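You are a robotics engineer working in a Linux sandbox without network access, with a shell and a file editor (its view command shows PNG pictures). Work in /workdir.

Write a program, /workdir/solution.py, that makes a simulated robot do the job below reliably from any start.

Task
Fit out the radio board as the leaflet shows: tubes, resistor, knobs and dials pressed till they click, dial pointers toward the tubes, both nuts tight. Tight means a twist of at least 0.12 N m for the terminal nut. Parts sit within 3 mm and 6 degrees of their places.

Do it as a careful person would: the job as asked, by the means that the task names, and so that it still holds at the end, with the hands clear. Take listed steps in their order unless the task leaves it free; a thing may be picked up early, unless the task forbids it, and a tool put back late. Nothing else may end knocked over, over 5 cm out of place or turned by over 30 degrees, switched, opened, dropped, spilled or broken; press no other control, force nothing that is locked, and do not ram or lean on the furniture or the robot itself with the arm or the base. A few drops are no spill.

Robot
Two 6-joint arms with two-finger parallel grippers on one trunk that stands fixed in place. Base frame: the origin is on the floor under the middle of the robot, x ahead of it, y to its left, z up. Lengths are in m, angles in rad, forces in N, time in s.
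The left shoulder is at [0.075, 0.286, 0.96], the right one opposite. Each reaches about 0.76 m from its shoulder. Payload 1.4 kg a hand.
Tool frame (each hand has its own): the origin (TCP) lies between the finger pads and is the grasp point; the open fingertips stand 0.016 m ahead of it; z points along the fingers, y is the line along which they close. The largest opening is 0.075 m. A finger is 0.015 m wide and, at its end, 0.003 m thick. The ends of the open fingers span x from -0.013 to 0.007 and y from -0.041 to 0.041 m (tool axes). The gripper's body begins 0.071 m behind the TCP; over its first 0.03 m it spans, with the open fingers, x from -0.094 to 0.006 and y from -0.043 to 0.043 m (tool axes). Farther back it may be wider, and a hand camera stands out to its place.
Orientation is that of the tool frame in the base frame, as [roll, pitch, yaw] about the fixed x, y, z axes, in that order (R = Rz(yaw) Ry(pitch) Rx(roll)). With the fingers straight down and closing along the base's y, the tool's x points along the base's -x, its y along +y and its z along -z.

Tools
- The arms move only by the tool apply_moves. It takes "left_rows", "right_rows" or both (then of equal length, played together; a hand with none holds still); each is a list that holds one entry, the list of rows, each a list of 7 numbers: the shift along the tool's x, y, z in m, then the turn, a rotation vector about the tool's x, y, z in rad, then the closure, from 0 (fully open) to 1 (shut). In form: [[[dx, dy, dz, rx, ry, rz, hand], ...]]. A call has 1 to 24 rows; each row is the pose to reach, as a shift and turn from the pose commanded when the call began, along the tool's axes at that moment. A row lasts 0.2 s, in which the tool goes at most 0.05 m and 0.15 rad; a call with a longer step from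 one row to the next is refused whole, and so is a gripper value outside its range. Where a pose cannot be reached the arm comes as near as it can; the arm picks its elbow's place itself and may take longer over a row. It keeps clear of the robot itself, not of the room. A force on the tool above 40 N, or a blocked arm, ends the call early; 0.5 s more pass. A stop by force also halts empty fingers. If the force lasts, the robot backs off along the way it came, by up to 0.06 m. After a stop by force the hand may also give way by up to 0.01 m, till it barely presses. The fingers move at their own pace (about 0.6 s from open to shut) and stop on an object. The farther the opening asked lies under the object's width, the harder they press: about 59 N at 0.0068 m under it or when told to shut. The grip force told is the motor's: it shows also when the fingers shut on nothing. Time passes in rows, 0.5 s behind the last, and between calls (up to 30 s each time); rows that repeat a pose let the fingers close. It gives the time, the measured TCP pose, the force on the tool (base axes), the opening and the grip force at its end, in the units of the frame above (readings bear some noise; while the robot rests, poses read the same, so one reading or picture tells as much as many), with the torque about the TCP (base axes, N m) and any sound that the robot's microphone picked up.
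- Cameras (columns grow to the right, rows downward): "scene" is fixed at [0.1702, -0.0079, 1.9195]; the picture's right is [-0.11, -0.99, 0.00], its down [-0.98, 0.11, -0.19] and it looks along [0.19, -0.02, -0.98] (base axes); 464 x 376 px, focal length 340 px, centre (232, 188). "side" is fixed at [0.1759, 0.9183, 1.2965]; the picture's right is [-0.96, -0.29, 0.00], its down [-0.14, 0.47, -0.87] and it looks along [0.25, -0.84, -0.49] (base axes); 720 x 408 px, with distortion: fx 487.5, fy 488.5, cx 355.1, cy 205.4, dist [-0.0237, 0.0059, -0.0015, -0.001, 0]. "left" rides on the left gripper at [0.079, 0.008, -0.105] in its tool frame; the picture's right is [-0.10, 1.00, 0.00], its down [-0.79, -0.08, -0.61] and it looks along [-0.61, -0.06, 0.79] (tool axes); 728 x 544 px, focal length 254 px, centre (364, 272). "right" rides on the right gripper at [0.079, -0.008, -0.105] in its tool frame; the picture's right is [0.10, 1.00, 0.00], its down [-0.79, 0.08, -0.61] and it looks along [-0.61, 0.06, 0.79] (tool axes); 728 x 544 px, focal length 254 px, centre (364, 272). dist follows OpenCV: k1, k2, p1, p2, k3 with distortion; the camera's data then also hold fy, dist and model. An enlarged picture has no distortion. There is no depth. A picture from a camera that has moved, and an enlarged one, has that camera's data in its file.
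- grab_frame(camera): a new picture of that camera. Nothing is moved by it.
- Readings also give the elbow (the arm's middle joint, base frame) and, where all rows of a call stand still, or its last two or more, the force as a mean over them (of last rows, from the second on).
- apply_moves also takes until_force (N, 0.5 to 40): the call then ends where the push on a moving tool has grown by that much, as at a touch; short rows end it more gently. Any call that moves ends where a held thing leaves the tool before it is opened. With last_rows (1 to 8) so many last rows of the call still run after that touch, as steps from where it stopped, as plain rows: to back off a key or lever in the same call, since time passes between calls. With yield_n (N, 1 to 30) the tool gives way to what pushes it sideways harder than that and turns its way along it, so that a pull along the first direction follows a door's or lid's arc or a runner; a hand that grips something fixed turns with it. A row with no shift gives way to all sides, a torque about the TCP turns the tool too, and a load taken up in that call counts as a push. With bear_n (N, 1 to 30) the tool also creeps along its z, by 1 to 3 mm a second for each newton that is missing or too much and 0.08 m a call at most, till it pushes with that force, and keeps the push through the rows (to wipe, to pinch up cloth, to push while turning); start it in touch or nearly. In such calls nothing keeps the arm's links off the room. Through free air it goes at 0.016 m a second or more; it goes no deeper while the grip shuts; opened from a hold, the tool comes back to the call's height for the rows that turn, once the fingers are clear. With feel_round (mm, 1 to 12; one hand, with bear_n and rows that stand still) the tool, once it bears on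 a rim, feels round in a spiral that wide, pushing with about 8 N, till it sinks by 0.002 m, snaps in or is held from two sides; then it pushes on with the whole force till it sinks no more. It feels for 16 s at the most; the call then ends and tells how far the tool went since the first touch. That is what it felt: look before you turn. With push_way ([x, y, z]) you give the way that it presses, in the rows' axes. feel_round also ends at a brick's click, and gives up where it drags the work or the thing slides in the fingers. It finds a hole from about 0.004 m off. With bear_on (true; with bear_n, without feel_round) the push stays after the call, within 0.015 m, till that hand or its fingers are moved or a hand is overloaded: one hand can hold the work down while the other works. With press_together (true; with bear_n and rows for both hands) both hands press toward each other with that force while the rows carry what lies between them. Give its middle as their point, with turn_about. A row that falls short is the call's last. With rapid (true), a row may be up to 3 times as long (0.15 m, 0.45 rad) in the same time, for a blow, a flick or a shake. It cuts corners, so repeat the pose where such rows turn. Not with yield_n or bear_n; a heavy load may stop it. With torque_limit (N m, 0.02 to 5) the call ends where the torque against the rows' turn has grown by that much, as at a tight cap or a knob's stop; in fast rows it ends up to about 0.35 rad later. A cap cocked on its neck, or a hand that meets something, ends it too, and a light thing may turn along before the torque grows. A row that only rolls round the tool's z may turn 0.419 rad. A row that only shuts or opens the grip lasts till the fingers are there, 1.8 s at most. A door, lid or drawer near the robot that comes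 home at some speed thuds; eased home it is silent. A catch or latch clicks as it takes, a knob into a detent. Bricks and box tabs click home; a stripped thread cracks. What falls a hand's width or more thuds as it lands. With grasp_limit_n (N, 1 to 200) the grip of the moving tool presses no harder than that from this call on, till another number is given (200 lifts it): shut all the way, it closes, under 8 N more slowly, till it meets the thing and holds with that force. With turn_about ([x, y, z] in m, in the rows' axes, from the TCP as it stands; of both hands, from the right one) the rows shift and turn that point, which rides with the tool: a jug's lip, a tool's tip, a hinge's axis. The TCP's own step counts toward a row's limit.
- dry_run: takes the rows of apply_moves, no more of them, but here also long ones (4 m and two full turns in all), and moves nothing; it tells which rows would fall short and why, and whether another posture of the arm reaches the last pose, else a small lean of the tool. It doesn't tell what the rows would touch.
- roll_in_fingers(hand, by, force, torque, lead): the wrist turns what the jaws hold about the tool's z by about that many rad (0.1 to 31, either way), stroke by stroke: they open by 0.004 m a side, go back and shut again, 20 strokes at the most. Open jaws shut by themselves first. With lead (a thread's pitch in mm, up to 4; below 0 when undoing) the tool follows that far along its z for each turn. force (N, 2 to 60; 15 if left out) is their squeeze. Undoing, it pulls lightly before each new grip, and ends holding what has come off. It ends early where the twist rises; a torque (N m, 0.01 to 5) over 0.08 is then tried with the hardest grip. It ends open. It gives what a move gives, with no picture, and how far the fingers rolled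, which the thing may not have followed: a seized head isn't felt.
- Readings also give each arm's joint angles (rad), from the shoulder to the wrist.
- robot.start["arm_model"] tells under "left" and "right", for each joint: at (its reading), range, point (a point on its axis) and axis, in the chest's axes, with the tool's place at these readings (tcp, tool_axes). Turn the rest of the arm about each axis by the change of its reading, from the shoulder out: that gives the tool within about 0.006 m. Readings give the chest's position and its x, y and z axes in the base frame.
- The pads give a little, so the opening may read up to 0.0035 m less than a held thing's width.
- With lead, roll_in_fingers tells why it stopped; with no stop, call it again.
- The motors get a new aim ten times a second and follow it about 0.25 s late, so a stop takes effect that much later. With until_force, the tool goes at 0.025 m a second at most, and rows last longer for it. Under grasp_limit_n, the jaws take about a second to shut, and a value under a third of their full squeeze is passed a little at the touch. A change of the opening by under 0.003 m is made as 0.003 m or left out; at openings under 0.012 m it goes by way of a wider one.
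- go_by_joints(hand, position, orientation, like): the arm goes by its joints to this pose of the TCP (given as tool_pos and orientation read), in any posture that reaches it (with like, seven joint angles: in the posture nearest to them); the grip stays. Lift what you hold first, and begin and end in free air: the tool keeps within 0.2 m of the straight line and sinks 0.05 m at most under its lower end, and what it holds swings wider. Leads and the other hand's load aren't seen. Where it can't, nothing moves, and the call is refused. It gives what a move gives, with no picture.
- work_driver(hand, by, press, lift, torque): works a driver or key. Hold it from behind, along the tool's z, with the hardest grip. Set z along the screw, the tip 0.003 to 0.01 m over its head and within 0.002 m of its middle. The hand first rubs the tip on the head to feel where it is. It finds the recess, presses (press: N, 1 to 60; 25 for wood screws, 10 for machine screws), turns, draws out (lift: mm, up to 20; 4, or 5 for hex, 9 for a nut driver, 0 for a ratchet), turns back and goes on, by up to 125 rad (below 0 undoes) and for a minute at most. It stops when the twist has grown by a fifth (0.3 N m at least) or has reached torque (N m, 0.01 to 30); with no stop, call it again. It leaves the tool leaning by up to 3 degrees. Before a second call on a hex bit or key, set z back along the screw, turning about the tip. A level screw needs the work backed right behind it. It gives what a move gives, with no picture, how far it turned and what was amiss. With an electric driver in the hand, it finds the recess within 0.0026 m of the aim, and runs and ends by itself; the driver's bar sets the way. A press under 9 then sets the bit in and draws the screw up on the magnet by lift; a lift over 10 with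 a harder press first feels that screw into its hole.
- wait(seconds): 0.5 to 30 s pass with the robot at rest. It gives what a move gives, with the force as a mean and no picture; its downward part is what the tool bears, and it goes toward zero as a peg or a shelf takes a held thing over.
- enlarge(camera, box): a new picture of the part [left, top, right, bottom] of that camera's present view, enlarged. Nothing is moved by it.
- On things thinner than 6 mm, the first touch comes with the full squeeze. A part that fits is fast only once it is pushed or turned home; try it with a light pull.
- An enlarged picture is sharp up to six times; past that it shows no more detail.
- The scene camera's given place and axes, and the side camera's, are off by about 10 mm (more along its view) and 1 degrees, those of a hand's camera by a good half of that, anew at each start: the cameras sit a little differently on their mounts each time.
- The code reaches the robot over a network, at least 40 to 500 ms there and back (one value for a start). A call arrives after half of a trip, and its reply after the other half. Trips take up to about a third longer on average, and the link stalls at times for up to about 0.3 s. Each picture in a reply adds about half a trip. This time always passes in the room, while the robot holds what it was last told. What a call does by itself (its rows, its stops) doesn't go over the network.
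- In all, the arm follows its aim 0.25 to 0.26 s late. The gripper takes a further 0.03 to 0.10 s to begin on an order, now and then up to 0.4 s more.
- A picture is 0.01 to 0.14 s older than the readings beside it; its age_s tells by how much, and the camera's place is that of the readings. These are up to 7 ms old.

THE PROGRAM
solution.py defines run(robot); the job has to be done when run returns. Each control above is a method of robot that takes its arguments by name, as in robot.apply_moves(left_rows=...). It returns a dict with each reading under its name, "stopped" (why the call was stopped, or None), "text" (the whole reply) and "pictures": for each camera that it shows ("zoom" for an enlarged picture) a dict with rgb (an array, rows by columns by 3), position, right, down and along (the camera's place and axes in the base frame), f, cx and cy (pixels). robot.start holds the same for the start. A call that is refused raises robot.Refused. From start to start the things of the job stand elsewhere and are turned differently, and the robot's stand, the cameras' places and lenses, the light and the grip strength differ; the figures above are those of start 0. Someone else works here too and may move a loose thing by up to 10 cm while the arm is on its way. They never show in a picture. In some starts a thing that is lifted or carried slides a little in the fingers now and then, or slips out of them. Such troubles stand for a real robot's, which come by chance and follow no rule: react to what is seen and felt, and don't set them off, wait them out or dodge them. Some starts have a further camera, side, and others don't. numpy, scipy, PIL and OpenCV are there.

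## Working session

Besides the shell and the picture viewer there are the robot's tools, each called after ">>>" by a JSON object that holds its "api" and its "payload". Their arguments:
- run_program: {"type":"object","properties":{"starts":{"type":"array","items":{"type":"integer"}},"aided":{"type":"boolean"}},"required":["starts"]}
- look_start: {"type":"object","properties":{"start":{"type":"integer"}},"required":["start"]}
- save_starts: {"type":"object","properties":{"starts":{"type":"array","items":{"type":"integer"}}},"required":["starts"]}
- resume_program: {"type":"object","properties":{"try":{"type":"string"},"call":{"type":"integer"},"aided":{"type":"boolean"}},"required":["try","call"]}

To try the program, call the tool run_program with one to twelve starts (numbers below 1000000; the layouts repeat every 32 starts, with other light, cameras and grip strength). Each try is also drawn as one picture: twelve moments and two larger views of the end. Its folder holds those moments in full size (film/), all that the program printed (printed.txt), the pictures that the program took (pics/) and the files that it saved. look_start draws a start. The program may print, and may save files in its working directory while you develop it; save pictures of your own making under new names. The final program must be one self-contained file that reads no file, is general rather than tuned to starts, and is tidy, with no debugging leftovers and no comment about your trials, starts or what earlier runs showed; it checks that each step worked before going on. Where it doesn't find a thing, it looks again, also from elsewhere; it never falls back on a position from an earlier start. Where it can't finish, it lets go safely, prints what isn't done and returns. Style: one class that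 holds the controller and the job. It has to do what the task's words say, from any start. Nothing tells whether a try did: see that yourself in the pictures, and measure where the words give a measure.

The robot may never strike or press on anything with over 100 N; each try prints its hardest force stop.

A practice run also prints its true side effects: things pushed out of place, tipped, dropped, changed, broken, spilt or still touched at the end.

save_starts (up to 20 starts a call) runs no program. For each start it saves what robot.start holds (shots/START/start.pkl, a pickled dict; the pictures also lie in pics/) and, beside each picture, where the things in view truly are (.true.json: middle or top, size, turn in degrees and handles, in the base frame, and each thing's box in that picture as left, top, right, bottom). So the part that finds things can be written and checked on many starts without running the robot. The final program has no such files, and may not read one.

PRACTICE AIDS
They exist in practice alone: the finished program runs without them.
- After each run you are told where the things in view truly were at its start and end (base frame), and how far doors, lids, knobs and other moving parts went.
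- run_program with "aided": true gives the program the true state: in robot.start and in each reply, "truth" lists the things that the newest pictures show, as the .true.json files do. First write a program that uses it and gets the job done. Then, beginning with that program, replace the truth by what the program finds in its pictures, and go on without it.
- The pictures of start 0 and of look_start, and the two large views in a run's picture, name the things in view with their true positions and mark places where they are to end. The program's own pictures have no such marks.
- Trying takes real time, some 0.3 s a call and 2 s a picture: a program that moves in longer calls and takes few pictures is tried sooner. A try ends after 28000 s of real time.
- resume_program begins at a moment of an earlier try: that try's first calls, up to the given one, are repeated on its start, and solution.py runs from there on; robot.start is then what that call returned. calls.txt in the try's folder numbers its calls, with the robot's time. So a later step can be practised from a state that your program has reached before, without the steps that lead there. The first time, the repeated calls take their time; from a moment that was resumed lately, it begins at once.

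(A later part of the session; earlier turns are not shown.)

```bash
cd /workdir && cat src/b_search.py src/c_control.py
```

```text
# Searching the table. Tints are differences from the wood in brightness, red over green and blue over green.
TINT = np.float32([(0.12, 0.12, 0.12), (1, -1, 0), (0, -1, 1)])
TINTS = {"dark": (-0.16, -0.08, 0.1), "grey": (0, -0.09, 0.11), "pale": (0.1, -0.08, 0.06),
         "green": (-0.07, -0.42, -0.13), "red": (-0.09, 0.45, 0.04), "blue": (-0.05, -0.24, 0.38),
         "copper": (-0.12, 0.32, -0.4), "amber": (0.02, 0.12, -0.26), "yellow": (0, -0.02, -0.25)}
RACKS = ((125, 195, 14), (52, 185, 10), (36, 56, 12))
LEAFLET = turn(Y, 30 * DEG) @ shift(0.2), 0.2, 0.212, 0, 0.3


def overhead(views, height, feature):
    """Mean over the views of a feature of their colours, mapped at a height over the table."""
    total, weights = 0, 0.3
    for view in views:
        pixels = map_pixels(view, TABLE + height)
        nearness = np.float32(0.4 / length(MAP - view.pose[:3, 3])) ** 3
        weight = nearness * (cv2.erode(sample(view.clear, pixels), np.ones((5, 5))) == 255)
        total = total + weight * feature(view, np.log(sample(blurred(view, 0.7), pixels) + 1e-3))
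        weights = weights + weight
    return total / weights


def slopes(views, height, channels, faint):
    """Map of the way, as a complex number, in which a mix of the colour channels rises."""
    def feature(_, colours):
        along, across = np.gradient(blur(colours @ np.float32(channels), 0.8))
        return (along + 1j * across) / np.sqrt(along ** 2 + across ** 2 + faint ** 2)
    return overhead(views, height, feature)


def spot_outline(slope, edges, yaws, allowed):
    """Pose on the table at which the slope rises most clearly across all these edges, and how clearly."""
    inward = 1j * (edges[:, 3] + 1j * edges[:, 4])

    def terms_at(yaw):
        rises = {way: (slope * np.complex64(np.exp(-1j * yaw) / way)).real for way in set(inward)}
        return [(rises[way], *edge[:2]) for way, edge in zip(inward, edges)]
    return match(terms_at, np.multiply(yaws, DEG), allowed, 1)[0]


def spot_furniture(views, board):
    """Obstacles for the wall and the leaflet, those for the racks, and a map of the table's top."""
    def straight(span):
        return outline_edges([(0, span / 2, 0), (0, -span / 2, 0)], SHINY, 40)[:40]

    ground, raised = (slopes(views, height, (0, 0.5, 0.5), 0.02) for height in (0, 0.01))
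    square = np.arange(-3, 3.1, 0.5)
    _, front = spot_outline(ground, straight(1000), square, (abs(MAP_Y - 0.07) < CELL) & (MAP_X < board[0, 3]))
    _, wall = spot_outline(slopes(views, 0, (-1, 0, 1), 0.01), straight(450), square - 90,
                           (abs(MAP_X - 0.6) < CELL) & (MAP_Y < -0.4))
    _, leaflet = spot_outline(ground, straight(420), range(-25, 25), MAP_X > board[0, 3] + 0.1)
    blocks = [block(wall @ shift(0.495), 0.5, 1, 0, 1), block(leaflet @ LEAFLET[0], *LEAFLET[1:])]
    table = (carry(invert(front), MAP)[..., 0] > 0) & (MAP_X < 0.83)
    for width, span, height in RACKS:
        free = table & (room_on_map(blocks + [place_block(board, BOARD_BLOCKS[0])]) > 0.4 * width * MM)
        corners = np.array([(1, 1, 0), (-1, 1, 0), (-1, -1, 0), (1, -1, 0)]) * (width / 2, span / 2, 0)
        clarity, rack = spot_outline(raised, outline_edges(corners, SHINY, 6), range(-90, 90, 3), free)
        if clarity > 0.5:
            blocks.append(block(rack, width / 2 * MM, span / 2 * MM, 0, height * MM))
    return blocks[:2], blocks[2:], table


def gap_to(blocks, points):
    """Distance from points to these obstacles alone, up to 0.05."""
    return distance_to([place_block(shift(z=0.05), item) for item in blocks], points + (0, 0, 0.05))


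def room_on_map(blocks):
    return gap_to(blocks, MAP + (0, 0, 5 * MM))


def wood_map(view, table, blocks):
    """The tint of the bare table around each cell in this view, and its usual tint."""
    spots = MAP[::2, ::2]
    pixels = project(view, spots)
    bare = table[::2, ::2] & (sample(view.clear, pixels) == 255)
    for share in (0.01, 0.05, 0.15, 0.4):
        bare &= distance_to(blocks, spots + share * (view.pose[:3, 3] - spots)) > 0
    tints = np.log(sample(view.image, pixels) + 1e-3) @ TINT.T
    # A chequer fills the rest: it leaves a median alone.
    chequer = 255 * (np.indices(bare.shape).sum(0) % 2)[..., None]
    coded = np.where(bare[..., None], np.clip(tints * 250 + 128, 0, 255), chequer).astype(np.uint8)
    median = np.float32(cv2.medianBlur(coded, 25))
    known = np.float32((median % 255 > 0).all(-1)) + 1e-6
    wood = (blur(median * known[..., None], 2) / blur(known, 2)[..., None] - 127.5) / 250
    return cv2.resize(wood, MAP_X.shape[::-1]), np.median(tints[bare], 0) if bare.any() else 0.0


def tint_maps(views, height):
    """For each tint, a map of how much the views agree that it is there at this height."""
    known = np.float32(list(TINTS.values()))

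    def feature(view, colours):
        tints = colours @ TINT.T - view.wood
        # Glare pales the wood, and with it the difference in hue between wood and part.
        paled = (view.usual - view.wood) * np.float32((0, 1, 1))
        along = (tints @ known.T + (tints * paled).sum(-1, keepdims=True)) / np.sqrt(
            (known ** 2).sum(1) + 2 * paled @ known.T + (paled ** 2).sum(-1, keepdims=True) + 1e-6)
        alike = np.maximum(along, 0) / np.sqrt((tints ** 2).sum(-1, keepdims=True) + 0.035 ** 2)
        too_blue = np.clip((tints[..., 2:] - known[:, 2]) / 0.06 - 1.2, 0, 1) * (known[:, 2] > 0.05) * (known[:, 2] < 0.2)
        return np.moveaxis(np.float32(alike ** 8 * (1 - too_blue)), -1, 0)
    return dict(zip(TINTS, overhead(views, height, feature)))


def spot_parts(maps, kind_of_part, rest, room, count):
    """Likely places of a part that rests in this way, judged by its tints alone: scores and poses to try."""
    terms, cells, bare = [], kind_of_part.radius / CELL, np.float32(room > 10 * MM)
    for along, names in kind_of_part.looks:
        x, y, z, _ = rest @ (0, 0, along * MM, 1)
        level = maps[min(maps, key=lambda height: abs(height - z))]
        inside, around = np.minimum(sum(level[name] for name in names.split()), 1), np.minimum(sum(level.values()), 1)
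        around = blur(around * bare, 1.8 * cells) / (blur(bare, 1.8 * cells) + 0.05)
        terms.append((blur(inside * bare, 0.45 * cells) - 0.6 * around, x, y))
    yaws = [0.0] if is_upright(rest) else np.arange(0, 360, 10) * DEG
    ends = np.linspace(0, 2 * np.pi, 1 if is_upright(rest) else 8 if kind_of_part.extras else 2, endpoint=False)
    return [(score, pose @ turn(Z, ends) @ rest)
            for score, pose in match(lambda _: terms, yaws, room > 0.6 * kind_of_part.radius, count) if score > 0.02]


def check_part(views, kind_of_part, pose):
    """Fit a part's outline in the views that show it best: the share of its edges that were found, and its pose."""
    corners = corners_of(kind_of_part, pose)
    views = sorted((view for view in views if (sample(view.clear, project(view, corners)[None]) == 255).sum() > 4),
                   key=lambda view: length(eye_in(view, pose)) / view.focal)[:3]
    share = 0.0
    for spread, reaches in ((10, (14, 9, 5, 3)), (5, (8, 4, 2))):
        if views:
            prior = resting(kind_of_part, pose, spread, 0.3, 0.2, 1.5 * spread)
            fits = [fit_edges([view], lambda eye: solid_edges(kind_of_part.solid, eye, np.array(SHINY), 1.5 * MM),
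                              pose, prior, reaches, 0.5 * MM) for view in views]
            steps = [to_step(invert(pose) @ settle_spin(kind_of_part, fit.pose, pose)) for fit in fits]
            shares = np.array([fit.share for fit in fits])
            pose, share = pose @ to_pose(np.average(steps, 0, shares ** 6 + 1e-12)), shares.mean()
        if share < 0.3:
            break
    return share, pose


def search_parts(views, maps, kind_of_part, table, taken, doubt, count, least):
    """The most convincing poses of so many parts of a kind, or of fewer if no more have the least merit."""
    doubtful, chosen, taken = [], [], list(taken)

    def choose(pose):
        if (gap_to(taken, carry(pose, kind_of_part.balls[:, :3])) > 0.6 * kind_of_part.balls[:, 3]).all():
            chosen.append(pose)
            taken.extend(blocks_of(kind_of_part, pose))

    for rest in kind_of_part.rests:
        for score, guesses in spot_parts(maps, kind_of_part, rest, room_on_map(taken) * table, 4 * count + 14):
            if len(chosen) < count:
                share, pose = max((check_part(views, kind_of_part, guess) for guess in guesses), key=first_of)
                merit = share + min(score, 0.3) - doubt.flat[length(MAP - pose[:3, 3]).argmin()]
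                doubtful.append((merit, pose))
                if merit > 0.95:
                    choose(pose)
    for merit, pose in sorted(doubtful, key=first_of, reverse=True):
        if merit > least:
            choose(pose)
    return chosen[:count]


def spot_changes(before, after, table):
    """Points over the table, clearest first, at which something shows in a fixed view that was not there before."""
    old, new = blurred(before, 0.7), blurred(after, 0.7)
    new = new * np.median(old / new, (0, 1))
    near = np.ones((3, 3))
    change = length(np.maximum(np.maximum(new - cv2.dilate(old, near), cv2.erode(old, near) - new), 0))
    change = np.minimum(change, 0.15) * ((before.clear & after.clear) == 255)
    level = blur(sample(change, map_pixels(after, TABLE + 0.025)), 7 * MM / CELL) * table
    points = []
    while level.max() > 0.008 and len(points) < 4:
        at = np.unravel_index(level.argmax(), level.shape)
        blob = cv2.connectedComponents(np.uint8(level > 0.4 * level[at]))[1]
        points.append(np.average(MAP[blob == blob[at]], 0, level[blob == blob[at]]) + (0, 0, 0.025))
        level = level * (cv2.dilate(np.uint8(blob == blob[at]), np.ones((13, 13))) == 0)
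    return points


def overlap(kind_of_part, poses, things):
    """How deep the core of a part at these poses lies in other things."""
    core = np.minimum(kind_of_part.balls[:, 3], kind_of_part.height / 4)
    return (core - gap_to(things, carry(poses, kind_of_part.balls[:, :3]))).max(-1)


def find_pose(views, kind_of_part, point, things):
    """Share and pose of a part that lies anyhow near a point: on the table, on other things or against them."""
    def edges_for(eye):
        return solid_edges(kind_of_part.solid, eye, np.array(SHINY), max(kind_of_part.radius / 7, 1.5 * MM))

    def refine(pose, spreads, reaches):
        return fit_edges(views, edges_for, pose, resting(kind_of_part, pose, *spreads), reaches, 0.7 * MM)

    def merit(fit):
        return fit.count - 0.4 * fit.sought if overlap(kind_of_part, fit.pose, things) < 3 * MM else -np.inf

    poses = []
    for x, y in np.array([(0, 0), (1, 0), (-1, 0), (0, 1), (0, -1)]) * 11 * MM + point[:2]:
        for tilt in np.arange(0, 181, 30) * DEG:
            for yaw in np.linspace(0, 2 * np.pi, max(1, round(11 * np.sin(tilt))), endpoint=False) + len(poses):
                raised = shift(x, y, TABLE + np.arange(20) * 3 * MM) @ turn(Z, yaw) @ laid(kind_of_part, tilt)
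                poses.append(raised[np.argmax(overlap(kind_of_part, raised, things) < 0)])
    for spreads, reaches, kept in (((10, 6, 12, 12), (14, 8), 50), ((5, 4, 8, 8), (7, 4), 20), ((3, 3, 5, 5), (4, 2), 10)):
        fits = sorted((refine(pose, spreads, reaches) for pose in poses), key=merit, reverse=True)[:kept]
        poses = [fit.pose for fit in fits]
    options = [(merit(fit), fit.share, fit.pose) for fit in fits]
    for pose in poses:
        place = shift(*middle_of(kind_of_part, pose)[:2], TABLE) @ turn(Z, np.arctan2(pose[1, 2], pose[0, 2]))
        for tilt in kind_of_part.tilts[:, 0]:
            fit = refine(place @ laid(kind_of_part, tilt), (4, 1, 0.4, 8), (7, 4, 2))
            options.append((merit(fit) + 0.04 * fit.sought, fit.share, fit.pose))
    return max(options, key=first_of)[1:]


class Failed(Exception):
    """A step did not work out."""


class Stopped(Failed):
    """The robot ended a move early."""


class RadioBuilder:
    """Controller of both arms and the job they do."""

    def __init__(self, robot):
        self.robot = robot
        self.reply = robot.start
        self.random = np.random.default_rng(0)
        self.arms = {hand: SimpleNamespace(
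            errors=NO_ERRORS, target=self.angles(hand), aim=None, sense=np.zeros(6), told_offsets=[],
            force=FREE, width=OPENING, held=None, grasp=None, first_grasp=None) for hand in SIDE}
        self.sounds = []
        self.sightings = []
        self.board_history = []
        self.parts = [SimpleNamespace(kind=spot.kind, place=spot, pose=None, last_seen=None, origin=np.zeros(3),
                                      seated=False, done=False) for spot in PLACES]
        self.walls, self.racks, self.reserved = [], [], []
        self.table = self.doubt = self.scene = self.scene_pose = None
        self.board_lost = True

    # Kinematics

    @property
    def board(self):
        x, y, yaw = self.board_history[-1]
        return shift(x, y, TABLE + BOARD_TOP) @ turn(Z, yaw)

    def angles(self, hand):
        q, mirror = self.reply[hand + "_joint angles"], -SIDE[hand]
        return np.array([mirror * q[0], q[1], q[3], q[4], mirror * (q[5] - np.pi / 2), mirror * q[6]])

    def tool(self, hand, angles=None):
        return tool_pose(hand, self.angles(hand) if angles is None else angles, self.arms[hand].errors)

    def solve(self, hand, pose):
        """Motor angles that truly bring the tool to the pose; NaN where it is out of reach."""
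        errors = self.arms[hand].errors
        angles = solve_chain(invert(foot_pose(hand, errors)) @ pose) - errors[:6]
        angles = angles - errors[6:12] * weight_torques(angles)
        return np.where(((angles > LOWEST) & (angles < HIGHEST)).all(-1)[..., None], angles, np.nan)

    # Motion

    def reset_aim(self, hand):
        """Give the arm a known command again; rows are relative to it."""
        arm = self.arms[hand]
        pose = tool_pose(hand, arm.target, NO_ERRORS)
        self.reply = self.robot.go_by_joints(hand=hand, position=pose[:3, 3].tolist(),
                                             orientation=Rotation.from_matrix(pose[:3, :3]).as_euler("xyz").tolist())
        arm.aim, arm.sense = arm.target, np.zeros(6)

    def send(self, hand, aims):
        """Command these motor angles one after the other, in rows that the robot takes."""
        arm = self.arms[hand]
        rows = [arm.aim]
        for aim in aims:
            poses = chain(np.linspace(rows[-1], aim, 11))[-1]
            steps = 10 * to_step(invert(poses[:-1]) @ poses[1:])
            sweep = max(length(steps[:, :3]).max() / 0.048, length(steps[:, 3:]).max() / 0.145,
                        abs((aim - rows[-1]) / JOINT_STEP).max())
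            share = np.linspace(0, 1, 2 + (sweep > 1) * int(1.35 * sweep))[1:, None]
            rows += list(rows[-1] + (aim - rows[-1]) * (share + share ** 2 * (3 - 2 * share) * 2) / 3)
        for first in range(1, len(rows), 24):
            steps = to_step(invert(chain(arm.aim)[-1]) @ chain(np.array(rows[first:first + 24]))[-1])
            closure = np.full(len(steps), np.clip(1 - arm.width / OPENING, 0, 1))
            self.reply = self.robot.apply_moves(**{hand + "_rows": [np.c_[steps, closure].tolist()]})
            arm.aim = rows[first + len(steps) - 1]
            self.sounds.append(self.reply.get("heard"))
            if self.reply["stopped"]:
                arm.aim, arm.target, arm.force = None, self.angles(hand), FREE
                raise Stopped(self.reply["stopped"])

    def play(self, hand, path, force=FREE):
        """Follow motor angles, leading each joint by its friction and by what it gives under a growing push."""
        arm, aims = self.arms[hand], []
        if arm.aim is None:
            self.reset_aim(hand)
        point = np.r_[middle_of(arm.held.kind, invert(arm.grasp)) if arm.held else FINGERTIP, 1]
        for target, push in zip(path, np.linspace(arm.force, force, len(path) + 1)[1:]):
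            arm.sense = np.clip(arm.sense + (target - arm.target) / (0.1 * DEG), -1, 1)
            arm.target, frames = target, chain(target)
            give = joint_torques(frames, (frames[-1] @ point)[:3], push) / STIFFNESS
            aims.append(target + FRICTION_LAG * arm.sense + give)
        arm.force = force
        self.send(hand, aims)

    def ease_in(self, hand, pose, onward):
        """Creep up to a pose as if on the way onward, so that friction holds each joint back alike every time."""
        arm = self.arms[hand]
        angles, farther = self.line(hand, pose, pose)[-1], self.line(hand, pose, onward)[-1]
        arm.target, arm.sense, arm.force = angles, np.where(farther - angles > -0.03 * DEG, 1.0, -1.0), FREE
        self.send(hand, [angles + arm.sense * (FRICTION_LAG - share * RUN_UP) for share in (1, 1, 0.6, 0.35, 0.18, 0.07, 0)])

    def line(self, hand, start, end, spacing=8 * MM):
        """Motor angles along a straight move of the tool; near full reach, where the joints race, in smaller steps."""
        step, ends = to_step(invert(start) @ end), self.solve(hand, np.array([start, end]))
        bend = np.nan_to_num(ends[1, 2] - ends[0, 2])
        count = int(max(length(step[:3]) / spacing, length(step[3:]) / 0.1, abs(bend) / (4 * spacing))) + 1
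        path = self.solve(hand, start @ to_pose(np.linspace(0, 1, count + 1)[1:, None] * step))
        if np.isnan(path).any():
            raise Failed("the way leads out of reach")
        return path

    # Looking

    def camera(self, hand, angles=None):
        return self.tool(hand, angles) @ camera_mount(hand, self.arms[hand].errors)

    def look(self, hand, points=None, box=None):
        """A view from a hand's camera, enlarged to just hold the given points."""
        arm, lens = self.arms[hand], self.robot.start["pictures"][hand]
        size = np.array(lens["rgb"].shape[1::-1])
        if points is not None:
            whole = SimpleNamespace(pose=self.camera(hand), focal=lens["f"], centre=np.array([lens["cx"], lens["cy"]]))
            pixels = np.clip(project(whole, points), 0, size)
            span = size * np.clip((np.ptp(pixels, axis=0) / size).max(), 1 / 6, 1)
            corner = np.clip((pixels.min(0) + pixels.max(0) - span) / 2, 0, size - span)
            box = np.r_[corner, corner + span]
        if box is None:
            picture = self.robot.grab_frame(camera=hand)["pictures"][hand]
        else:
            picture = self.robot.enlarge(camera=hand, box=np.round(box, 2).tolist())["pictures"]["zoom"]
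        view = to_view(picture)
        # The told camera pose gives steadier motor angles than their readings, but for an offset.
        told = view.pose @ invert(MOUNT[hand])
        arm.told_offsets.append((told - tool_pose(hand, self.angles(hand), NO_ERRORS))[:3, 3])
        angles = solve_chain(invert(foot_pose(hand, NO_ERRORS)) @ shift(*-np.mean(arm.told_offsets[-20:], 0)) @ told)
        view.hand, view.angles = hand, self.angles(hand) if np.isnan(angles).any() else angles
        view.pose = self.camera(hand, view.angles)
        return view

    def hide_hand(self, view):
        for corners in finger_corners(self.reply[view.hand + "_width"]) + [BODY]:
            hide(view, carry(self.tool(view.hand, view.angles), corners))
        return view

    # Calibration

    def move_board(self, pose):
        """Take the board to lie at this pose from now on, with the parts that sit on it."""
        seated = [(part, invert(self.board) @ part.pose) for part in self.parts if part.seated and part.pose is not None]
        self.board_history.append(np.r_[pose[:2, 3], heading_of(pose)])
        self.board_lost = False
        for part, seat in seated:
            part.pose = self.board @ seat

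    def remember_board(self, view, fit):
        """Keep a sighting of the board, weighed by what its edges tell and by the joints' play."""
        nudged = self.camera(view.hand, view.angles + np.eye(6) * 0.08 * DEG)
        play = to_step(invert(fit.pose) @ view.pose @ invert(nudged) @ fit.pose)
        spread = (np.linalg.inv(fit.information + certainty(50, 50, 50, 20, 20, 20)) + play.T @ play
                  + np.linalg.inv(certainty(0.2, 0.2, 0.2, 0.04, 0.04, 0.04)))
        self.sightings.append((view.hand, view.angles, invert(fit.pose) @ view.pose,
                               np.linalg.inv(np.linalg.cholesky(spread)), len(self.board_history) - 1))

    def calibrate(self):
        """Fit both arms' errors and the board's places to all sightings."""
        groups = {hand: [np.array(column) for column in zip(*[s[1:] for s in self.sightings if s[0] == hand])]
                  for hand in SIDE}

        def misfit(values):
            scaled, places = values[:48].reshape(2, 24), values[48:].reshape(-1, 3)
            boards = shift(places[:, 0], places[:, 1], TABLE + BOARD_TOP) @ turn(Z, places[:, 2])
            misses = [scaled.ravel()]
            for hand, errors in zip(SIDE, scaled * ARM_SPREAD):
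                if groups[hand]:
                    angles, seen, weight, place = groups[hand]
                    cameras = tool_pose(hand, angles, errors) @ camera_mount(hand, errors)
                    misses.append((weight @ to_step(seen @ invert(cameras) @ boards[place])[..., None]).ravel())
            return np.concatenate(misses)

        guess = np.concatenate([arm.errors / ARM_SPREAD for arm in self.arms.values()] + self.board_history)
        values = least_squares(misfit, guess, loss="soft_l1", f_scale=2.5, x_scale="jac", ftol=1e-4).x
        for arm, scaled in zip(self.arms.values(), values[:48].reshape(2, 24)):
            arm.errors = scaled * ARM_SPREAD
        self.board_history = list(values[48:].reshape(-1, 3))

    def sight_board(self, hand, points=None, box=None):
        """Look for the board and use what is seen for the calibration."""
        view = self.hide_hand(self.look(hand, points, box))
        fit = search_board(view, ([self.board] if self.board_history else []) + spot_board(view)[:3])
        note('sight', hand, fit and (fit.share, fit.count))
        if fit:
            if self.board_lost:
                self.move_board(fit.pose)
            self.remember_board(view, fit)
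            self.calibrate()
        return fit

    def calibration_poses(self, hand, count):
        """Very different postures, high over the table, that all see the board."""
        draw, many = self.random.uniform, 4000
        x, y = self.board[0, 3] + draw(-0.2, 0.08, many), self.board[1, 3] + draw(-0.25, 0.25, many)
        tools = shift(x, y, draw(0.9, 0.99, many)) @ pointing(
            outward(hand, x, y) + draw(-1.2, 1.2, many), draw(-0.1, 0.9, many), draw(-1.8, 1.8, many))
        angles = self.solve(hand, tools)
        marks = carry(invert(tools @ MOUNT[hand]) @ self.board, np.array([(u, v, 10) for _, u, v in FIXTURES]) * MM)
        across, down = abs(marks[..., 0] / marks[..., 2]), marks[..., 1] / marks[..., 2]
        seen = (across < 1.3) & (down > -1) & (down < np.minimum(0.35, 2 * across - 0.2)) & (length(marks) < 0.33)
        high = carry(tools, hand_balls(0)[:, :3])[..., 2].min(1) > 0.875
        angles = angles[((seen & (marks[..., 2] > 0)).mean(1) > 0.7) & high & (x > 0.27) & (x < 0.55)
                        & (abs(y) < 0.26) & (angles[:, 2] > 0.6) & ~np.isnan(angles).any(1)]
        chosen = [self.arms[hand].target]
        for limit in [1.0] + [np.inf] * (count - 1):
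            novelty = length((angles[:, None] - np.array(chosen)) * (2, 1.5, 1, 1, 1, 0.7)).min(1)
            chosen.append(angles[np.argmax(novelty * (novelty < limit))])
        return chosen[1:]

    def overlook_board(self, hand):
        """Look for the board from high above until it shows."""
        side = SIDE[hand]
        for x, y, heading in ((0.36, 0.08, -0.2), (0.3, 0.0, -0.3), (0.38, 0.14, -0.6), (0.3, 0.16, 0.0)):
            self.play(hand, [self.solve(hand, shift(x, y * side, 0.98) @ pointing(heading * side, 0.12))])
            if self.sight_board(hand, box=(80, 0, 648, 424)):
                return
        raise Failed("the board is not to be seen")

    def calibrate_arm(self, hand):
        self.overlook_board(hand)
        for angles in self.calibration_poses(hand, 6):
            self.play(hand, [angles])
            self.sight_board(hand, carry(self.board, np.array(grid((-0.17, 0.17), (-0.09, 0.09), (0,))).T))
        self.play(hand, [PARKED])
```

```bash
cd /workdir && cat src/a_head.py src/b_model.py | sed -n 345,505p
```

```text
    strength = np.maximum(here, 0) ** 2 * ((here >= before) & (here > after) & (abs(offsets) < 1.3 * reach[:, None]))
    strength = strength / (strength + 0.05 ** 2 + 0.15 * strength.sum(1, keepdims=True)) * 1.2
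    best = np.arange(len(edges))[:, None], np.argsort(-strength, 1)[:, :3]
    noise = np.hypot(np.hypot(0.15 * MM, 0.4 * pixel), 0.4 * step)
    return np.c_[across, np.cross(edges[:, :3], across), noise, offsets[best], strength[best]]


def fit_edges(views, edges_for, pose, information, reaches, slack=0.0):
    """Move a model onto its edges in the views, held near the first pose by the prior information.

    Many trial moves are refined side by side. Gives the best one's pose, the share
    of its edges that were found, their number, the number sought and what they tell.
    """
    first = pose
    for reach in np.multiply(reaches, MM):
        found = np.vstack([find_edges(view, edges_for(eye_in(view, pose)), pose, reach) for view in views])
        gradient, noise, offsets, strengths = found[:, :6], np.hypot(found[:, 6], slack), found[:, 7:10], found[:, 10:]
        products = (gradient[:, :, None] * gradient[:, None]).reshape(-1, 36)
        moved = to_step(invert(first) @ pose)
        spread = np.linalg.inv(information + gradient.T @ gradient / (len(found) + 1) / (0.3 * reach) ** 2)
        steps = TRIALS @ np.linalg.cholesky(spread).T
        for share in (0.4, 0.25, 0.15, 0.1, 0.1, 0.1):
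            misses = (offsets - (steps @ gradient.T)[..., None]) / np.maximum(share * reach, 1.5 * noise)[:, None]
            agreement = strengths / (1 + misses ** 2) ** 2
            weights = agreement / (2 * noise[:, None]) ** 2
            told = (weights.sum(-1) @ products).reshape(-1, 6, 6)
            pull = (weights * offsets).sum(-1) @ gradient - information @ moved
            steps = np.linalg.solve(told + information, pull[..., None])[..., 0]
        counts = (strengths * np.exp(-0.5 * misses ** 2)).max(-1).sum(-1)
        best = np.argmax(counts - 2 * (((moved + steps) @ information) * (moved + steps)).sum(-1))
        pose = pose @ to_pose(steps[best])
    return SimpleNamespace(pose=pose, share=counts[best] / max(len(found), 10), count=counts[best], sought=len(found),
                           information=told[best])


TRIALS = np.random.default_rng(0).normal(size=(24, 6)) * np.linspace(0, 1, 24)[:, None] ** 0.3


def certainty(*spreads):
    """Information matrix from the spreads of three shifts (mm) and three turns (degrees)."""
    return np.diag(1 / (np.array(spreads) * np.repeat([MM, DEG], 3)) ** 2)


# Maps of the table seen from above: rows run along x, columns along y.
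CELL = 2.5 * MM
MAP_X, MAP_Y = np.meshgrid(np.arange(0.12, 0.88, CELL), np.arange(-0.72, 0.72, CELL), indexing="ij")
MAP = np.stack([MAP_X, MAP_Y, np.full_like(MAP_X, TABLE)], -1)


def map_pixels(view, height):
    return project(view, MAP + (0, 0, height - TABLE))


def match(terms_at, yaws, allowed, count):
    """Scores and poses on the table, best first, at which maps are high at given offsets (map, x, y)."""
    best, turns = np.zeros(MAP_X.shape), np.zeros(MAP_X.shape)
    for yaw in yaws:
        terms = terms_at(yaw)
        offsets = np.round(carry(turn(Z, yaw), np.array([(x, y, 0) for _, x, y in terms])) / CELL).astype(int)
        score = sum(np.roll(term[0], -offset[:2], (0, 1)) for term, offset in zip(terms, offsets)) / len(terms)
        turns[score > best], best = yaw, np.maximum(best, score)
    best, matches = best * allowed, []
    for _ in range(count):
        at = np.unravel_index(best.argmax(), best.shape)
        matches.append((best[at], shift(*MAP[at]) @ turn(Z, turns[at])))
        best[length(MAP - MAP[at]) < 0.025] = 0
    return matches


def spot_board(view):
    """Likely board poses, best first: where dark sockets, pale coil bases and washers lie in their pattern."""
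    grey = np.log(view.image.mean(-1))
    patterns = []
    for places, radius, height, sign in ((SOCKETS, 15, 14, -1), (COIL_PLACES, 20, 10, 1), (SHAFTS, 8, 3, 1)):
        pixels = map_pixels(view, TABLE + BOARD_TOP + height * MM)
        above, cells = sample(grey, pixels), radius * MM / CELL
        blob = sign * (blur(above, 0.5 * cells) - blur(above, 1.1 * cells))
        slope = np.hypot(*np.gradient(blur(above, 0.8 * cells))) * cells
        evidence = np.clip((blob - slope) / 0.06, 0, 1) * (sample(view.clear, pixels) == 255)
        patterns += [(blur(cv2.dilate(evidence, np.ones((5, 5))), 1.5), x * MM, y * MM) for x, y in places]
    matches = []
    for yaw in np.arange(0, 360, 2) * DEG:
        score = 0
        for evidence, x, y in patterns:
            offset = np.round((turn(Z, yaw) @ (x, y, 0, 1))[:2] / CELL).astype(int)
            score = score + np.roll(evidence, -offset, (0, 1))
        at = np.unravel_index(score.argmax(), score.shape)
        matches.append((score[at], shift(MAP_X[at], MAP_Y[at], TABLE + BOARD_TOP) @ turn(Z, yaw)))
    return [pose for _, pose in sorted(matches, key=lambda match: -match[0])[:6]]


def search_board(view, guesses):
    """Fit the board from rough guesses, shaking them a little until one fit is convincing."""
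    shakes = np.random.default_rng(0).normal(size=(8, 6)) * np.repeat([4 * MM, 2.5 * DEG], 3) * (1, 1, 2, 1, 1, 0.3)
    best = None
    for shake in [np.zeros(6), *shakes]:
        for guess in guesses:
            fit = fit_edges([view], board_edges, guess @ to_pose(shake), certainty(15, 15, 15, 3, 3, 3),
                            (9, 7, 5, 4, 3, 2, 1.5, 1))
            if best is None or fit.count > best.count:
                best = fit
            if best.share > 0.48 and best.count > 60:
                return best
    return best if best.share > 0.38 and best.count > 60 else None


def tool_pose(hand, angles, errors):
    """True tool pose of an arm with these errors at these motor angles."""
    bent = angles + errors[:6] + errors[6:12] * weight_torques(angles)
    return foot_pose(hand, errors) @ chain(bent)[-1]


def foot_pose(hand, errors):
    return shift(0.06, 0.3 * SIDE[hand], 0.96) @ to_pose(errors[12:18])


def camera_mount(hand, errors):
    return MOUNT[hand] @ to_pose(errors[18:24])


NO_ERRORS = np.zeros(24)


def block(pose, half_x, half_y, bottom, top, radius=0.0):
    """Obstacle: an upright box in the pose's frame, widened by a radius; a cylinder where the box is thin."""
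    return invert(pose @ shift(z=(bottom + top) / 2)), np.array([half_x, half_y, (top - bottom) / 2]), radius


def distance_to(obstacles, points):
    """Distance from each point to the table or the nearest obstacle; those far from it are left out."""
    flat = points.reshape(-1, 3)
    columns, nearest = np.ascontiguousarray(flat.T, np.float32), flat[:, 2] - TABLE
    for inverse, half, radius in obstacles:
        centre = -inverse[:3, 3] @ inverse[:3, :3]
        reach = half @ abs(inverse[:3, :3]) + radius + 0.05
        near = np.flatnonzero(columns[2] < np.float32(centre[2] + reach[2]))
        for axis in (Y, X):
            near = near[abs(columns[axis, near] - centre[axis]) < reach[axis]]
        if len(near):
            x, y, z = abs(inverse[:3, :3] @ columns[:, near] + inverse[:3, 3:]) - half[:, None]
            side = np.hypot(np.maximum(x, 0), np.maximum(y, 0)) + np.minimum(np.maximum(x, y), 0) - radius
            outside = np.hypot(np.maximum(side, 0), np.maximum(z, 0))
            nearest[near] = np.minimum(nearest[near], outside + np.minimum(np.maximum(side, z), 0))
    return nearest.reshape(points.shape[:-1])


# Balls that cover a finger (x, z, radius) and the rest of the hand (x, y, z, radius).
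FINGER_BALLS = np.array([
    (4.5, 14.5, 1.6), (-5.5, 14.5, 1.6), (4, 8, 2.2), (-12, 7, 2.2), (3, 0, 3), (-7, 0, 3), (-19, 0, 3), (2, -9, 4),
    (-12, -11, 4), (-28, -9, 4), (1, -20, 5.5), (-19, -23, 6), (-38, -19, 5), (-1, -33, 8), (-30, -36, 8),
    (-52, -31, 6), (-4, -51, 11), (-25, -52, 11), (-48, -50, 11), (-70, -48, 10), (-91, -55, 10)]) * MM
HAND_BALLS = np.array(
    [(x, y, -75, 18) for x in (-80, -44, -8) for y in (-32, 0, 32)] + [(-44, 0, z, 34) for z in (-105, -135, -166)]
    + [(-84, 0, -100, 18), (0, 0, -113, 12), (28, 0, -114, 12), (56, 0, -115, 14), (88, 0, -117, 23)]) * MM
LINK_BALLS = {3: np.array([(0, 0, 0, 42), (-55, 0, 74, 38), (-55, 0, 35, 32)]) * MM,
              2: np.array([(-60, 0, 185, 34), (-60, 0, 125, 34)]) * MM}


def hand_balls(width):
    x, z, radius = FINGER_BALLS.T
    return np.vstack([np.c_[x, side * (width / 2 + radius), z, radius] for side in (-1, 1)] + [HAND_BALLS])
```

```bash
cd /workdir && cat src/d_plan.py
```

```text
    # Keeping clear

    def things(self, without=None):
        """Obstacles on and around the table."""
        blocks = [PLATFORM] + self.walls + self.racks + self.reserved + [place_block(self.board, item) for item in BOARD_BLOCKS]
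        return blocks + [item for part in self.parts if part is not without and part.pose is not None
                         for item in blocks_of(part.kind, part.pose)]

    def obstacles(self, hand, without=None):
        """Everything that this arm must not touch; the other one is parked whenever it moves."""
        centres, _ = self.balls(OTHER[hand], PARKED, OPENING)
        return self.things(without) + [block(shift(*centre), 0, 0, -0.05, 0.05, 0.075)
                                       for centre in centres[[0, 52, 58, 59, 63]]]

    def balls(self, hand, angles, width, load=None):
        """Centres and radii of balls that cover the arm from the forearm on, and what it carries."""
        errors = self.arms[hand].errors
        frames = chain(angles + errors[:6] + errors[6:12] * weight_torques(angles))
        foot = foot_pose(hand, errors)
        groups = [(frames[-1], hand_balls(width))] + [(frames[k], balls) for k, balls in LINK_BALLS.items()]
        groups += [] if load is None else [(frames[-1], load)]
        return (np.concatenate([carry(foot @ frame, balls[:, :3]) for frame, balls in groups], -2),
                np.concatenate([balls[:, 3] for _, balls in groups]))

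    def clearances(self, hand, angles, obstacles):
        """Room around each ball of the arm and of the part that it holds."""
        arm = self.arms[hand]
        width, load = arm.width, None
        if arm.held:
            width, balls = jaws(arm.held.kind, 0), arm.held.kind.balls
            load = np.c_[carry(invert(arm.grasp), balls[:, :3]), balls[:, 3]]
        centres, radii = self.balls(hand, angles, width, load)
        return distance_to(obstacles, centres) - radii

    def park(self, hand):
        if abs(self.arms[hand].target - PARKED).max() > 0.05:
            self.travel(hand, PARKED)

    def wander(self, hand, angles):
        """Postures near the given ones, mostly with the tool higher or drawn back."""
        draw, count = self.random.uniform, len(angles)
        spread = draw(0.01, 0.12, count)
        shake = self.random.normal(size=(count, 6)) * spread[:, None]
        moved = self.solve(hand, shift(z=draw(0, 0.06 + spread)) @ self.tool(hand, angles) @ shift(z=-draw(0, spread))
                           @ to_pose(shake * (0.5, 0.5, 0.5, 2, 2, 2)))
        bent = np.clip(angles + shake * (2, 1, 2, 4, 4, 4) - np.outer(spread, (0, 3, 0, 0, 0, 0)), LOWEST, HIGHEST)
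        return np.where(np.isnan(moved).any(1, keepdims=True), bent, moved)

    def travel(self, hand, goal):
        """Move to these motor angles by a short way that keeps clear of everything; ways are grown from both ends."""
        if np.isnan(goal).any():
            raise Failed("the goal is out of reach")
        self.park(OTHER[hand])
        ends, obstacles = np.array([self.arms[hand].target, goal]), self.obstacles(hand)
        room = self.clearances(hand, ends, obstacles)

        def is_clear(starts, stops):
            angles = np.linspace(starts, stops, 17, axis=1)[:, 1:]
            away = abs(angles[:, :, None] - ends).max(-1)[..., None]
            needed = np.minimum((room - 2 * MM + 0.03 * away).min(2), 22 * MM)
            return (self.clearances(hand, angles, obstacles) > needed).all((1, 2))

        trees = [[end[None]] for end in ends]
        for attempt in range(16):
            tips = [np.array([way[-1] for way in tree]) for tree in trees]
            spent = [np.array([length(np.diff(way, axis=0)).sum() + 0.2 * len(way) for way in tree]) for tree in trees]
            totals = spent[0][:, None] + spent[1] + length(tips[0][:, None] - tips[1])
            pairs = np.argsort((totals * self.random.random(totals.shape) ** (attempt / 5) ** 2).ravel())[:120]
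            out, back = np.unravel_index(pairs[np.argsort(totals.flat[pairs])], totals.shape)
            for k in np.flatnonzero(is_clear(tips[0][out], tips[1][back]))[:1]:
                return self.play(hand, np.vstack([trees[0][out[k]][1:], trees[1][back[k]][::-1]]))
            for tree, tip in zip(trees, tips):
                parents = self.random.integers(len(tree), size=40)
                grown = self.wander(hand, tip[parents])
                tree += [np.vstack([tree[parents[k]], grown[k]]) for k in np.flatnonzero(is_clear(tip[parents], grown))]
        raise Failed("there is no free way")

    def vantage(self, hand, point, cost, distance):
        """Motor angles from which the camera sees the point well; cost rates the way from point to camera."""
        draw, count = self.random.uniform, 6000
        tools = pointing(outward(hand, *point[:2]) + draw(-1.6, 1.6, count), draw(-0.3, 1.1, count),
                         1.5 * draw(-1, 1, count) ** 3)
        ray = unit(np.c_[draw(-0.5, 0.5, count), draw(-0.75, -0.15, count), np.ones(count)])
        seen = carry(MOUNT[hand], ray * draw(*distance, count)[:, None])
        tools[:, :3, 3] = point - (tools[:, :3, :3] @ seen[..., None])[..., 0]
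        angles, eyes = self.solve(hand, tools), (tools @ MOUNT[hand])[:, :3, 3]
        costs = cost(eyes - point) + 0.1 * length(angles - self.arms[hand].target)
        order = np.argsort(costs)[:np.isfinite(costs).sum()]
        obstacles = self.obstacles(hand)
        for first in range(0, len(order), 200):
            batch = order[first:first + 200]
            sight = point + unit(eyes[batch] - point)[:, None] * np.linspace(0.055, distance[0], 8)[:, None]
            free = ((self.clearances(hand, angles[batch], obstacles).min(1) > 25 * MM)
                    & (distance_to(obstacles, sight).min(1) > 8 * MM))
            if free.any():
                return costs[batch[free][0]], angles[batch[free][0]], hand
        return np.inf, None, hand

    # Choosing grasps

    def rate_poses(self, hand, tools, obstacles, width, care=1.0):
        """Cost of having the tool at these poses: small where there is room and the joints are free."""
        angles, costs = self.solve(hand, tools), np.full(len(tools), np.inf)
        reached = ~np.isnan(angles).any(1)
        if reached.any():
            centres, radii = self.balls(hand, angles[reached], width)
            needed = 0.4 * MM + 0.05 * length(centres - tools[reached, None, :3, 3])
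            spare = (distance_to(obstacles, centres) - radii - needed) / (2 * MM + needed)
            slack = np.minimum(angles - LOWEST, HIGHEST - angles)[reached]
            crowding = np.sqrt(np.exp(-2 * np.maximum(spare, -1)).sum(1))
            strain = 2 * np.exp(-slack / 0.1).sum(1) + (np.maximum(0.85 - angles[reached, 2], 0) / 0.17) ** 2
            costs[reached] = np.where(spare.min(1) > care - 1, crowding + strain, np.inf)
        return costs

    def rate_grasps(self, hand, part, poses, grasps, headroom):
        """Cost of taking the part from these poses or leaving it there, with so much room above them."""
        tools = poses @ grasps
        costs = np.where(tools[:, 2, 2] < -0.25, 0.0, np.inf)
        others, care = self.obstacles(hand, without=part), 0.5 if self.arms[hand].held else 1.0
        stages = ((tools, GAP, 1.0), (tools @ shift(z=-BACK_OFF), GAP, 0.2), (tools @ shift(z=-BACK_OFF / 2), GAP, 0.2),
                  (shift(z=headroom) @ tools, 0, 0.2))
        for stage, gap, weight in stages:
            alive = np.isfinite(costs)
            costs[alive] += weight * self.rate_poses(hand, stage[alive], others, jaws(part.kind, gap), care)
        return costs

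    def holds(self, hand, part, pose, headroom):
        """Grasps that this hand can take on the part at the pose, with their costs."""
        values, found = self.random.random((30000, 5)), []
        for _ in range(3):
            grasps, contact = to_grasps(part.kind, values)
            wanted = min(13 * MM, 0.9 * np.ptp(part.kind.grip[1:]))
            costs = np.where(contact > 0.3 * wanted, 2.5 * np.maximum(1 - contact / wanted, 0), np.inf)
            alive = np.flatnonzero(np.isfinite(costs) & ((pose @ grasps)[:, 2, 2] < -0.25))
            alive = alive[~np.isnan(self.solve(hand, pose @ grasps[alive])).any(1)][:2500]
            balls = hand_balls(jaws(part.kind, GAP))
            own = distance_to(blocks_of(part.kind, shift(z=2)), carry(shift(z=2) @ grasps[alive], balls[:, :3]))
            alive = alive[(own - balls[:, 3]).min(1) > 1.5 * MM]
            end_on = np.clip((unit((grasps[alive] @ MOUNT[hand])[:, :3, 3])[:, 2] - 0.9) / 0.07, 0, 1)
            costs = costs[alive] + 1.5 * end_on + self.rate_grasps(hand, part, pose, grasps[alive], headroom)
            good = np.isfinite(costs)
            found.append((grasps[alive][good], costs[good]))
            if good.sum() > 500 or not len(alive):
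                break
            values = self.random.choice(values[alive][good | ~good.any()], 6000) + self.random.normal(size=(6000, 5)) * (
                0.15, 0.02, 0.015, 0.15, 0.15)
            values = np.where(np.arange(5) == 1, values % 1, np.clip(values, 0, 1))
        return tuple(np.concatenate(column) for column in zip(*found))

    def best_at(self, hand, part, holds, poses, headroom, count):
        """For each pose, the best of these holds there: its cost in all, the grasp and the part's turn."""
        grasps, costs = holds
        if not len(costs):
            return np.full(len(poses), np.inf), poses, poses
        odds = np.exp(-(costs - costs.min()) / 1.5)
        chosen = self.random.choice(len(costs), len(poses) * count, p=odds / odds.sum())
        spins, period = self.random.uniform(0, 2 * np.pi, len(chosen)), part.kind.period
        spun = np.repeat(poses, count, 0) @ turn(Z, period * np.round(spins / period) if period else spins)
        totals = costs[chosen] + self.rate_grasps(hand, part, spun, grasps[chosen], headroom)
        best = totals.reshape(-1, count).argmin(1) + count * np.arange(len(poses))
        return totals[best], grasps[chosen][best], spun[best]

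    def stopovers(self, part):
        """Poses in which the part can be left on the bare table, and the cost of going on from each to its seat.

        Some are tipped, so that the part settles into a rest that the hand could not turn it to.
        """
        draw, kind_of_part, places, rests = self.random.uniform, part.kind, [], []
        inner = cv2.erode(np.uint8(self.table), np.ones((41, 41))) > 0
        for tilt, leeway in kind_of_part.tilts[kind_of_part.tilts[:, 0] < np.pi]:
            spots = self.random.choice(MAP[inner & (abs(MAP_Y) < 0.48) & (MAP_X < 0.62)], 12000)
            spots = shift(*spots.T) @ turn(Z, draw(0, 7, len(spots)))
            balls = carry(spots @ laid(kind_of_part, tilt), kind_of_part.balls[:, :3])
            room = gap_to(self.things(part), balls) - kind_of_part.balls[:, 3]
            places += list(spots[room.min(1) > 15 * MM][:300 if tilt else 120])
            rests += [(tilt, leeway)] * (len(places) - len(rests))
        places, (tilts, leeways), spins = np.array(places), np.array(rests).T, turn(Z, draw(0, 7, len(places)))
        poses = places @ laid(kind_of_part, tilts) @ spins
        seat, headroom = self.board @ part.place.seat, part.place.headroom
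        costs = [self.best_at(hand, part, self.holds(hand, part, seat, headroom), poses, LIFT, 120)[0] for hand in SIDE]
        # Where a second stopover is needed, it helps to lie near a good one and much like it.
        costs, roll = np.min(costs, 0), np.arctan2(poses[:, 2, 1], poses[:, 2, 0])
        apart = 3 * length(poses[:, None, :3, 2] - poses[:, :3, 2]) + 10 * length(poses[:, None, :3, 3] - poses[:, :3, 3])
        if kind_of_part.period:
            apart += 10 * abs(wrap(roll[:, None] - roll, kind_of_part.period)) * np.outer(tilts > 0, tilts > 0)
        costs = np.minimum(costs, 8 + (np.minimum(costs, 30) + apart).min(1))
        # A coil stands on its pins only just.
        costs += 8 * bool(kind_of_part.extras) * (tilts == 0)
        chosen, tips = np.tile(np.flatnonzero(leeways), 2), draw(0.3, 1, 2 * np.count_nonzero(leeways))
        tipped = places[chosen] @ laid(kind_of_part, tilts[chosen] + tips * leeways[chosen]) @ spins[chosen]
        return np.concatenate([poses, tipped]), np.r_[costs, costs[chosen] + 2 + 3 * tips ** 2]

    def plan_pick(self, part, stopovers=None):
        """A hand and grasp that take the part to its seat, or else to one of the stopovers given with them; or None."""
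        holds = {hand: self.holds(hand, part, part.pose, LIFT) for hand in SIDE}

        def best(poses, onward, headroom, count):
            options = []
            for hand in SIDE:
                costs, grasps, _ = self.best_at(hand, part, holds[hand], poses, headroom, count)
                options.append(((costs + onward).min(), hand, grasps[np.argmin(costs + onward)]))
            return min(options, key=first_of)

        direct = (np.inf,) if stopovers else best((self.board @ part.place.seat)[None], 0, part.place.headroom, 5000)
        note('plan', {hand: (len(holds[hand][1]), holds[hand][1].min(initial=99)) for hand in SIDE}, 'direct', direct[:2])
        if direct[0] < 6:
            return *direct[1:], None
        stopovers = stopovers or self.stopovers(part)
        detour = best(*stopovers, LIFT, 120)
        note('detour', detour[:2], stopovers[1].min())
        if np.isinf(min(direct[0], detour[0])):
            return None
        return (*direct[1:], None) if direct[0] < detour[0] + 2 else (*detour[1:], stopovers)

    def destination(self, hand, poses, onward, headroom):
        """The best of these poses for the part as it is held now, or None if there is no room for the hand."""
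        arm = self.arms[hand]
        count = 8 if arm.held.kind.period else max(60, 1000 // len(poses))
        costs, _, spun = self.best_at(hand, arm.held, (arm.grasp[None], np.zeros(1)), poses, headroom, count)
        note('destination', (costs + onward).min())
        return spun[np.argmin(costs + onward)] if np.isfinite(costs).any() else None

    def plan_drag(self, part):
        """A hand, its pose at the part's far edge (in the part's frame) and the way to draw the part; or None."""
        draw, count, options = self.random.uniform, 6000, []
        kind_of_part, middle = part.kind, middle_of(part.kind, part.pose)
        for hand, side in SIDE.items():
            headings = outward(hand, *middle[:2]) + 2.2 * draw(-1, 1, count) ** 3
            tools, facing = to_touches(kind_of_part, part.pose, headings, draw(0.5, 1.25, count),
                                       self.random.choice((-np.pi / 2, 0, np.pi / 2), count))
            tools = shift(*(-2 * MM * facing).T) @ tools
            ways = (turn(Z, headings + draw(-0.6, 0.6, count)) @ (-1, 0, 0, 0))[:, :3] * draw(0.025, 0.1, count)[:, None]
            # A steep side hooks the part well, but would tip a tall one.
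            costs = (40 * length((middle + ways)[:, :2] - (0.42, 0.28 * side)) - 3 * (facing * unit(ways)).sum(1)
                     * (1 if middle[2] - TABLE < kind_of_part.radius * 1.2 else 0))
            things, obstacles = self.things(part), self.obstacles(hand, without=part)
            for stage in [shift(*(share * ways).T) for share in (0, 0.3, 0.65, 1)]:
                alive = np.isfinite(costs)
                room = gap_to(things, carry(stage[alive] @ part.pose, kind_of_part.balls[:, :3])) - kind_of_part.balls[:, 3]
                now = gap_to(things, carry(part.pose, kind_of_part.balls[:, :3])) - kind_of_part.balls[:, 3]
                costs[alive] += np.where(room.min(1) > min(now.min() - 1 * MM, 4 * MM), 0, np.inf)
                costs[alive] += 0.4 * self.rate_poses(hand, stage[alive] @ tools[alive], obstacles, 0)
            for stage in (tools @ shift(z=-BACK_OFF), shift(*(ways + (0, 0, LIFT)).T) @ tools):
                alive = np.isfinite(costs)
                costs[alive] += 0.1 * self.rate_poses(hand, stage[alive], obstacles, 0)
            options.append((costs.min(), hand, invert(part.pose) @ tools[costs.argmin()], ways[costs.argmin()]))
        cost, *plan = min(options, key=first_of)
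        note('drag', cost, plan[0], describe(part.pose @ plan[1]), plan[2] * 1e3)
        return plan if np.isfinite(cost) else None
```

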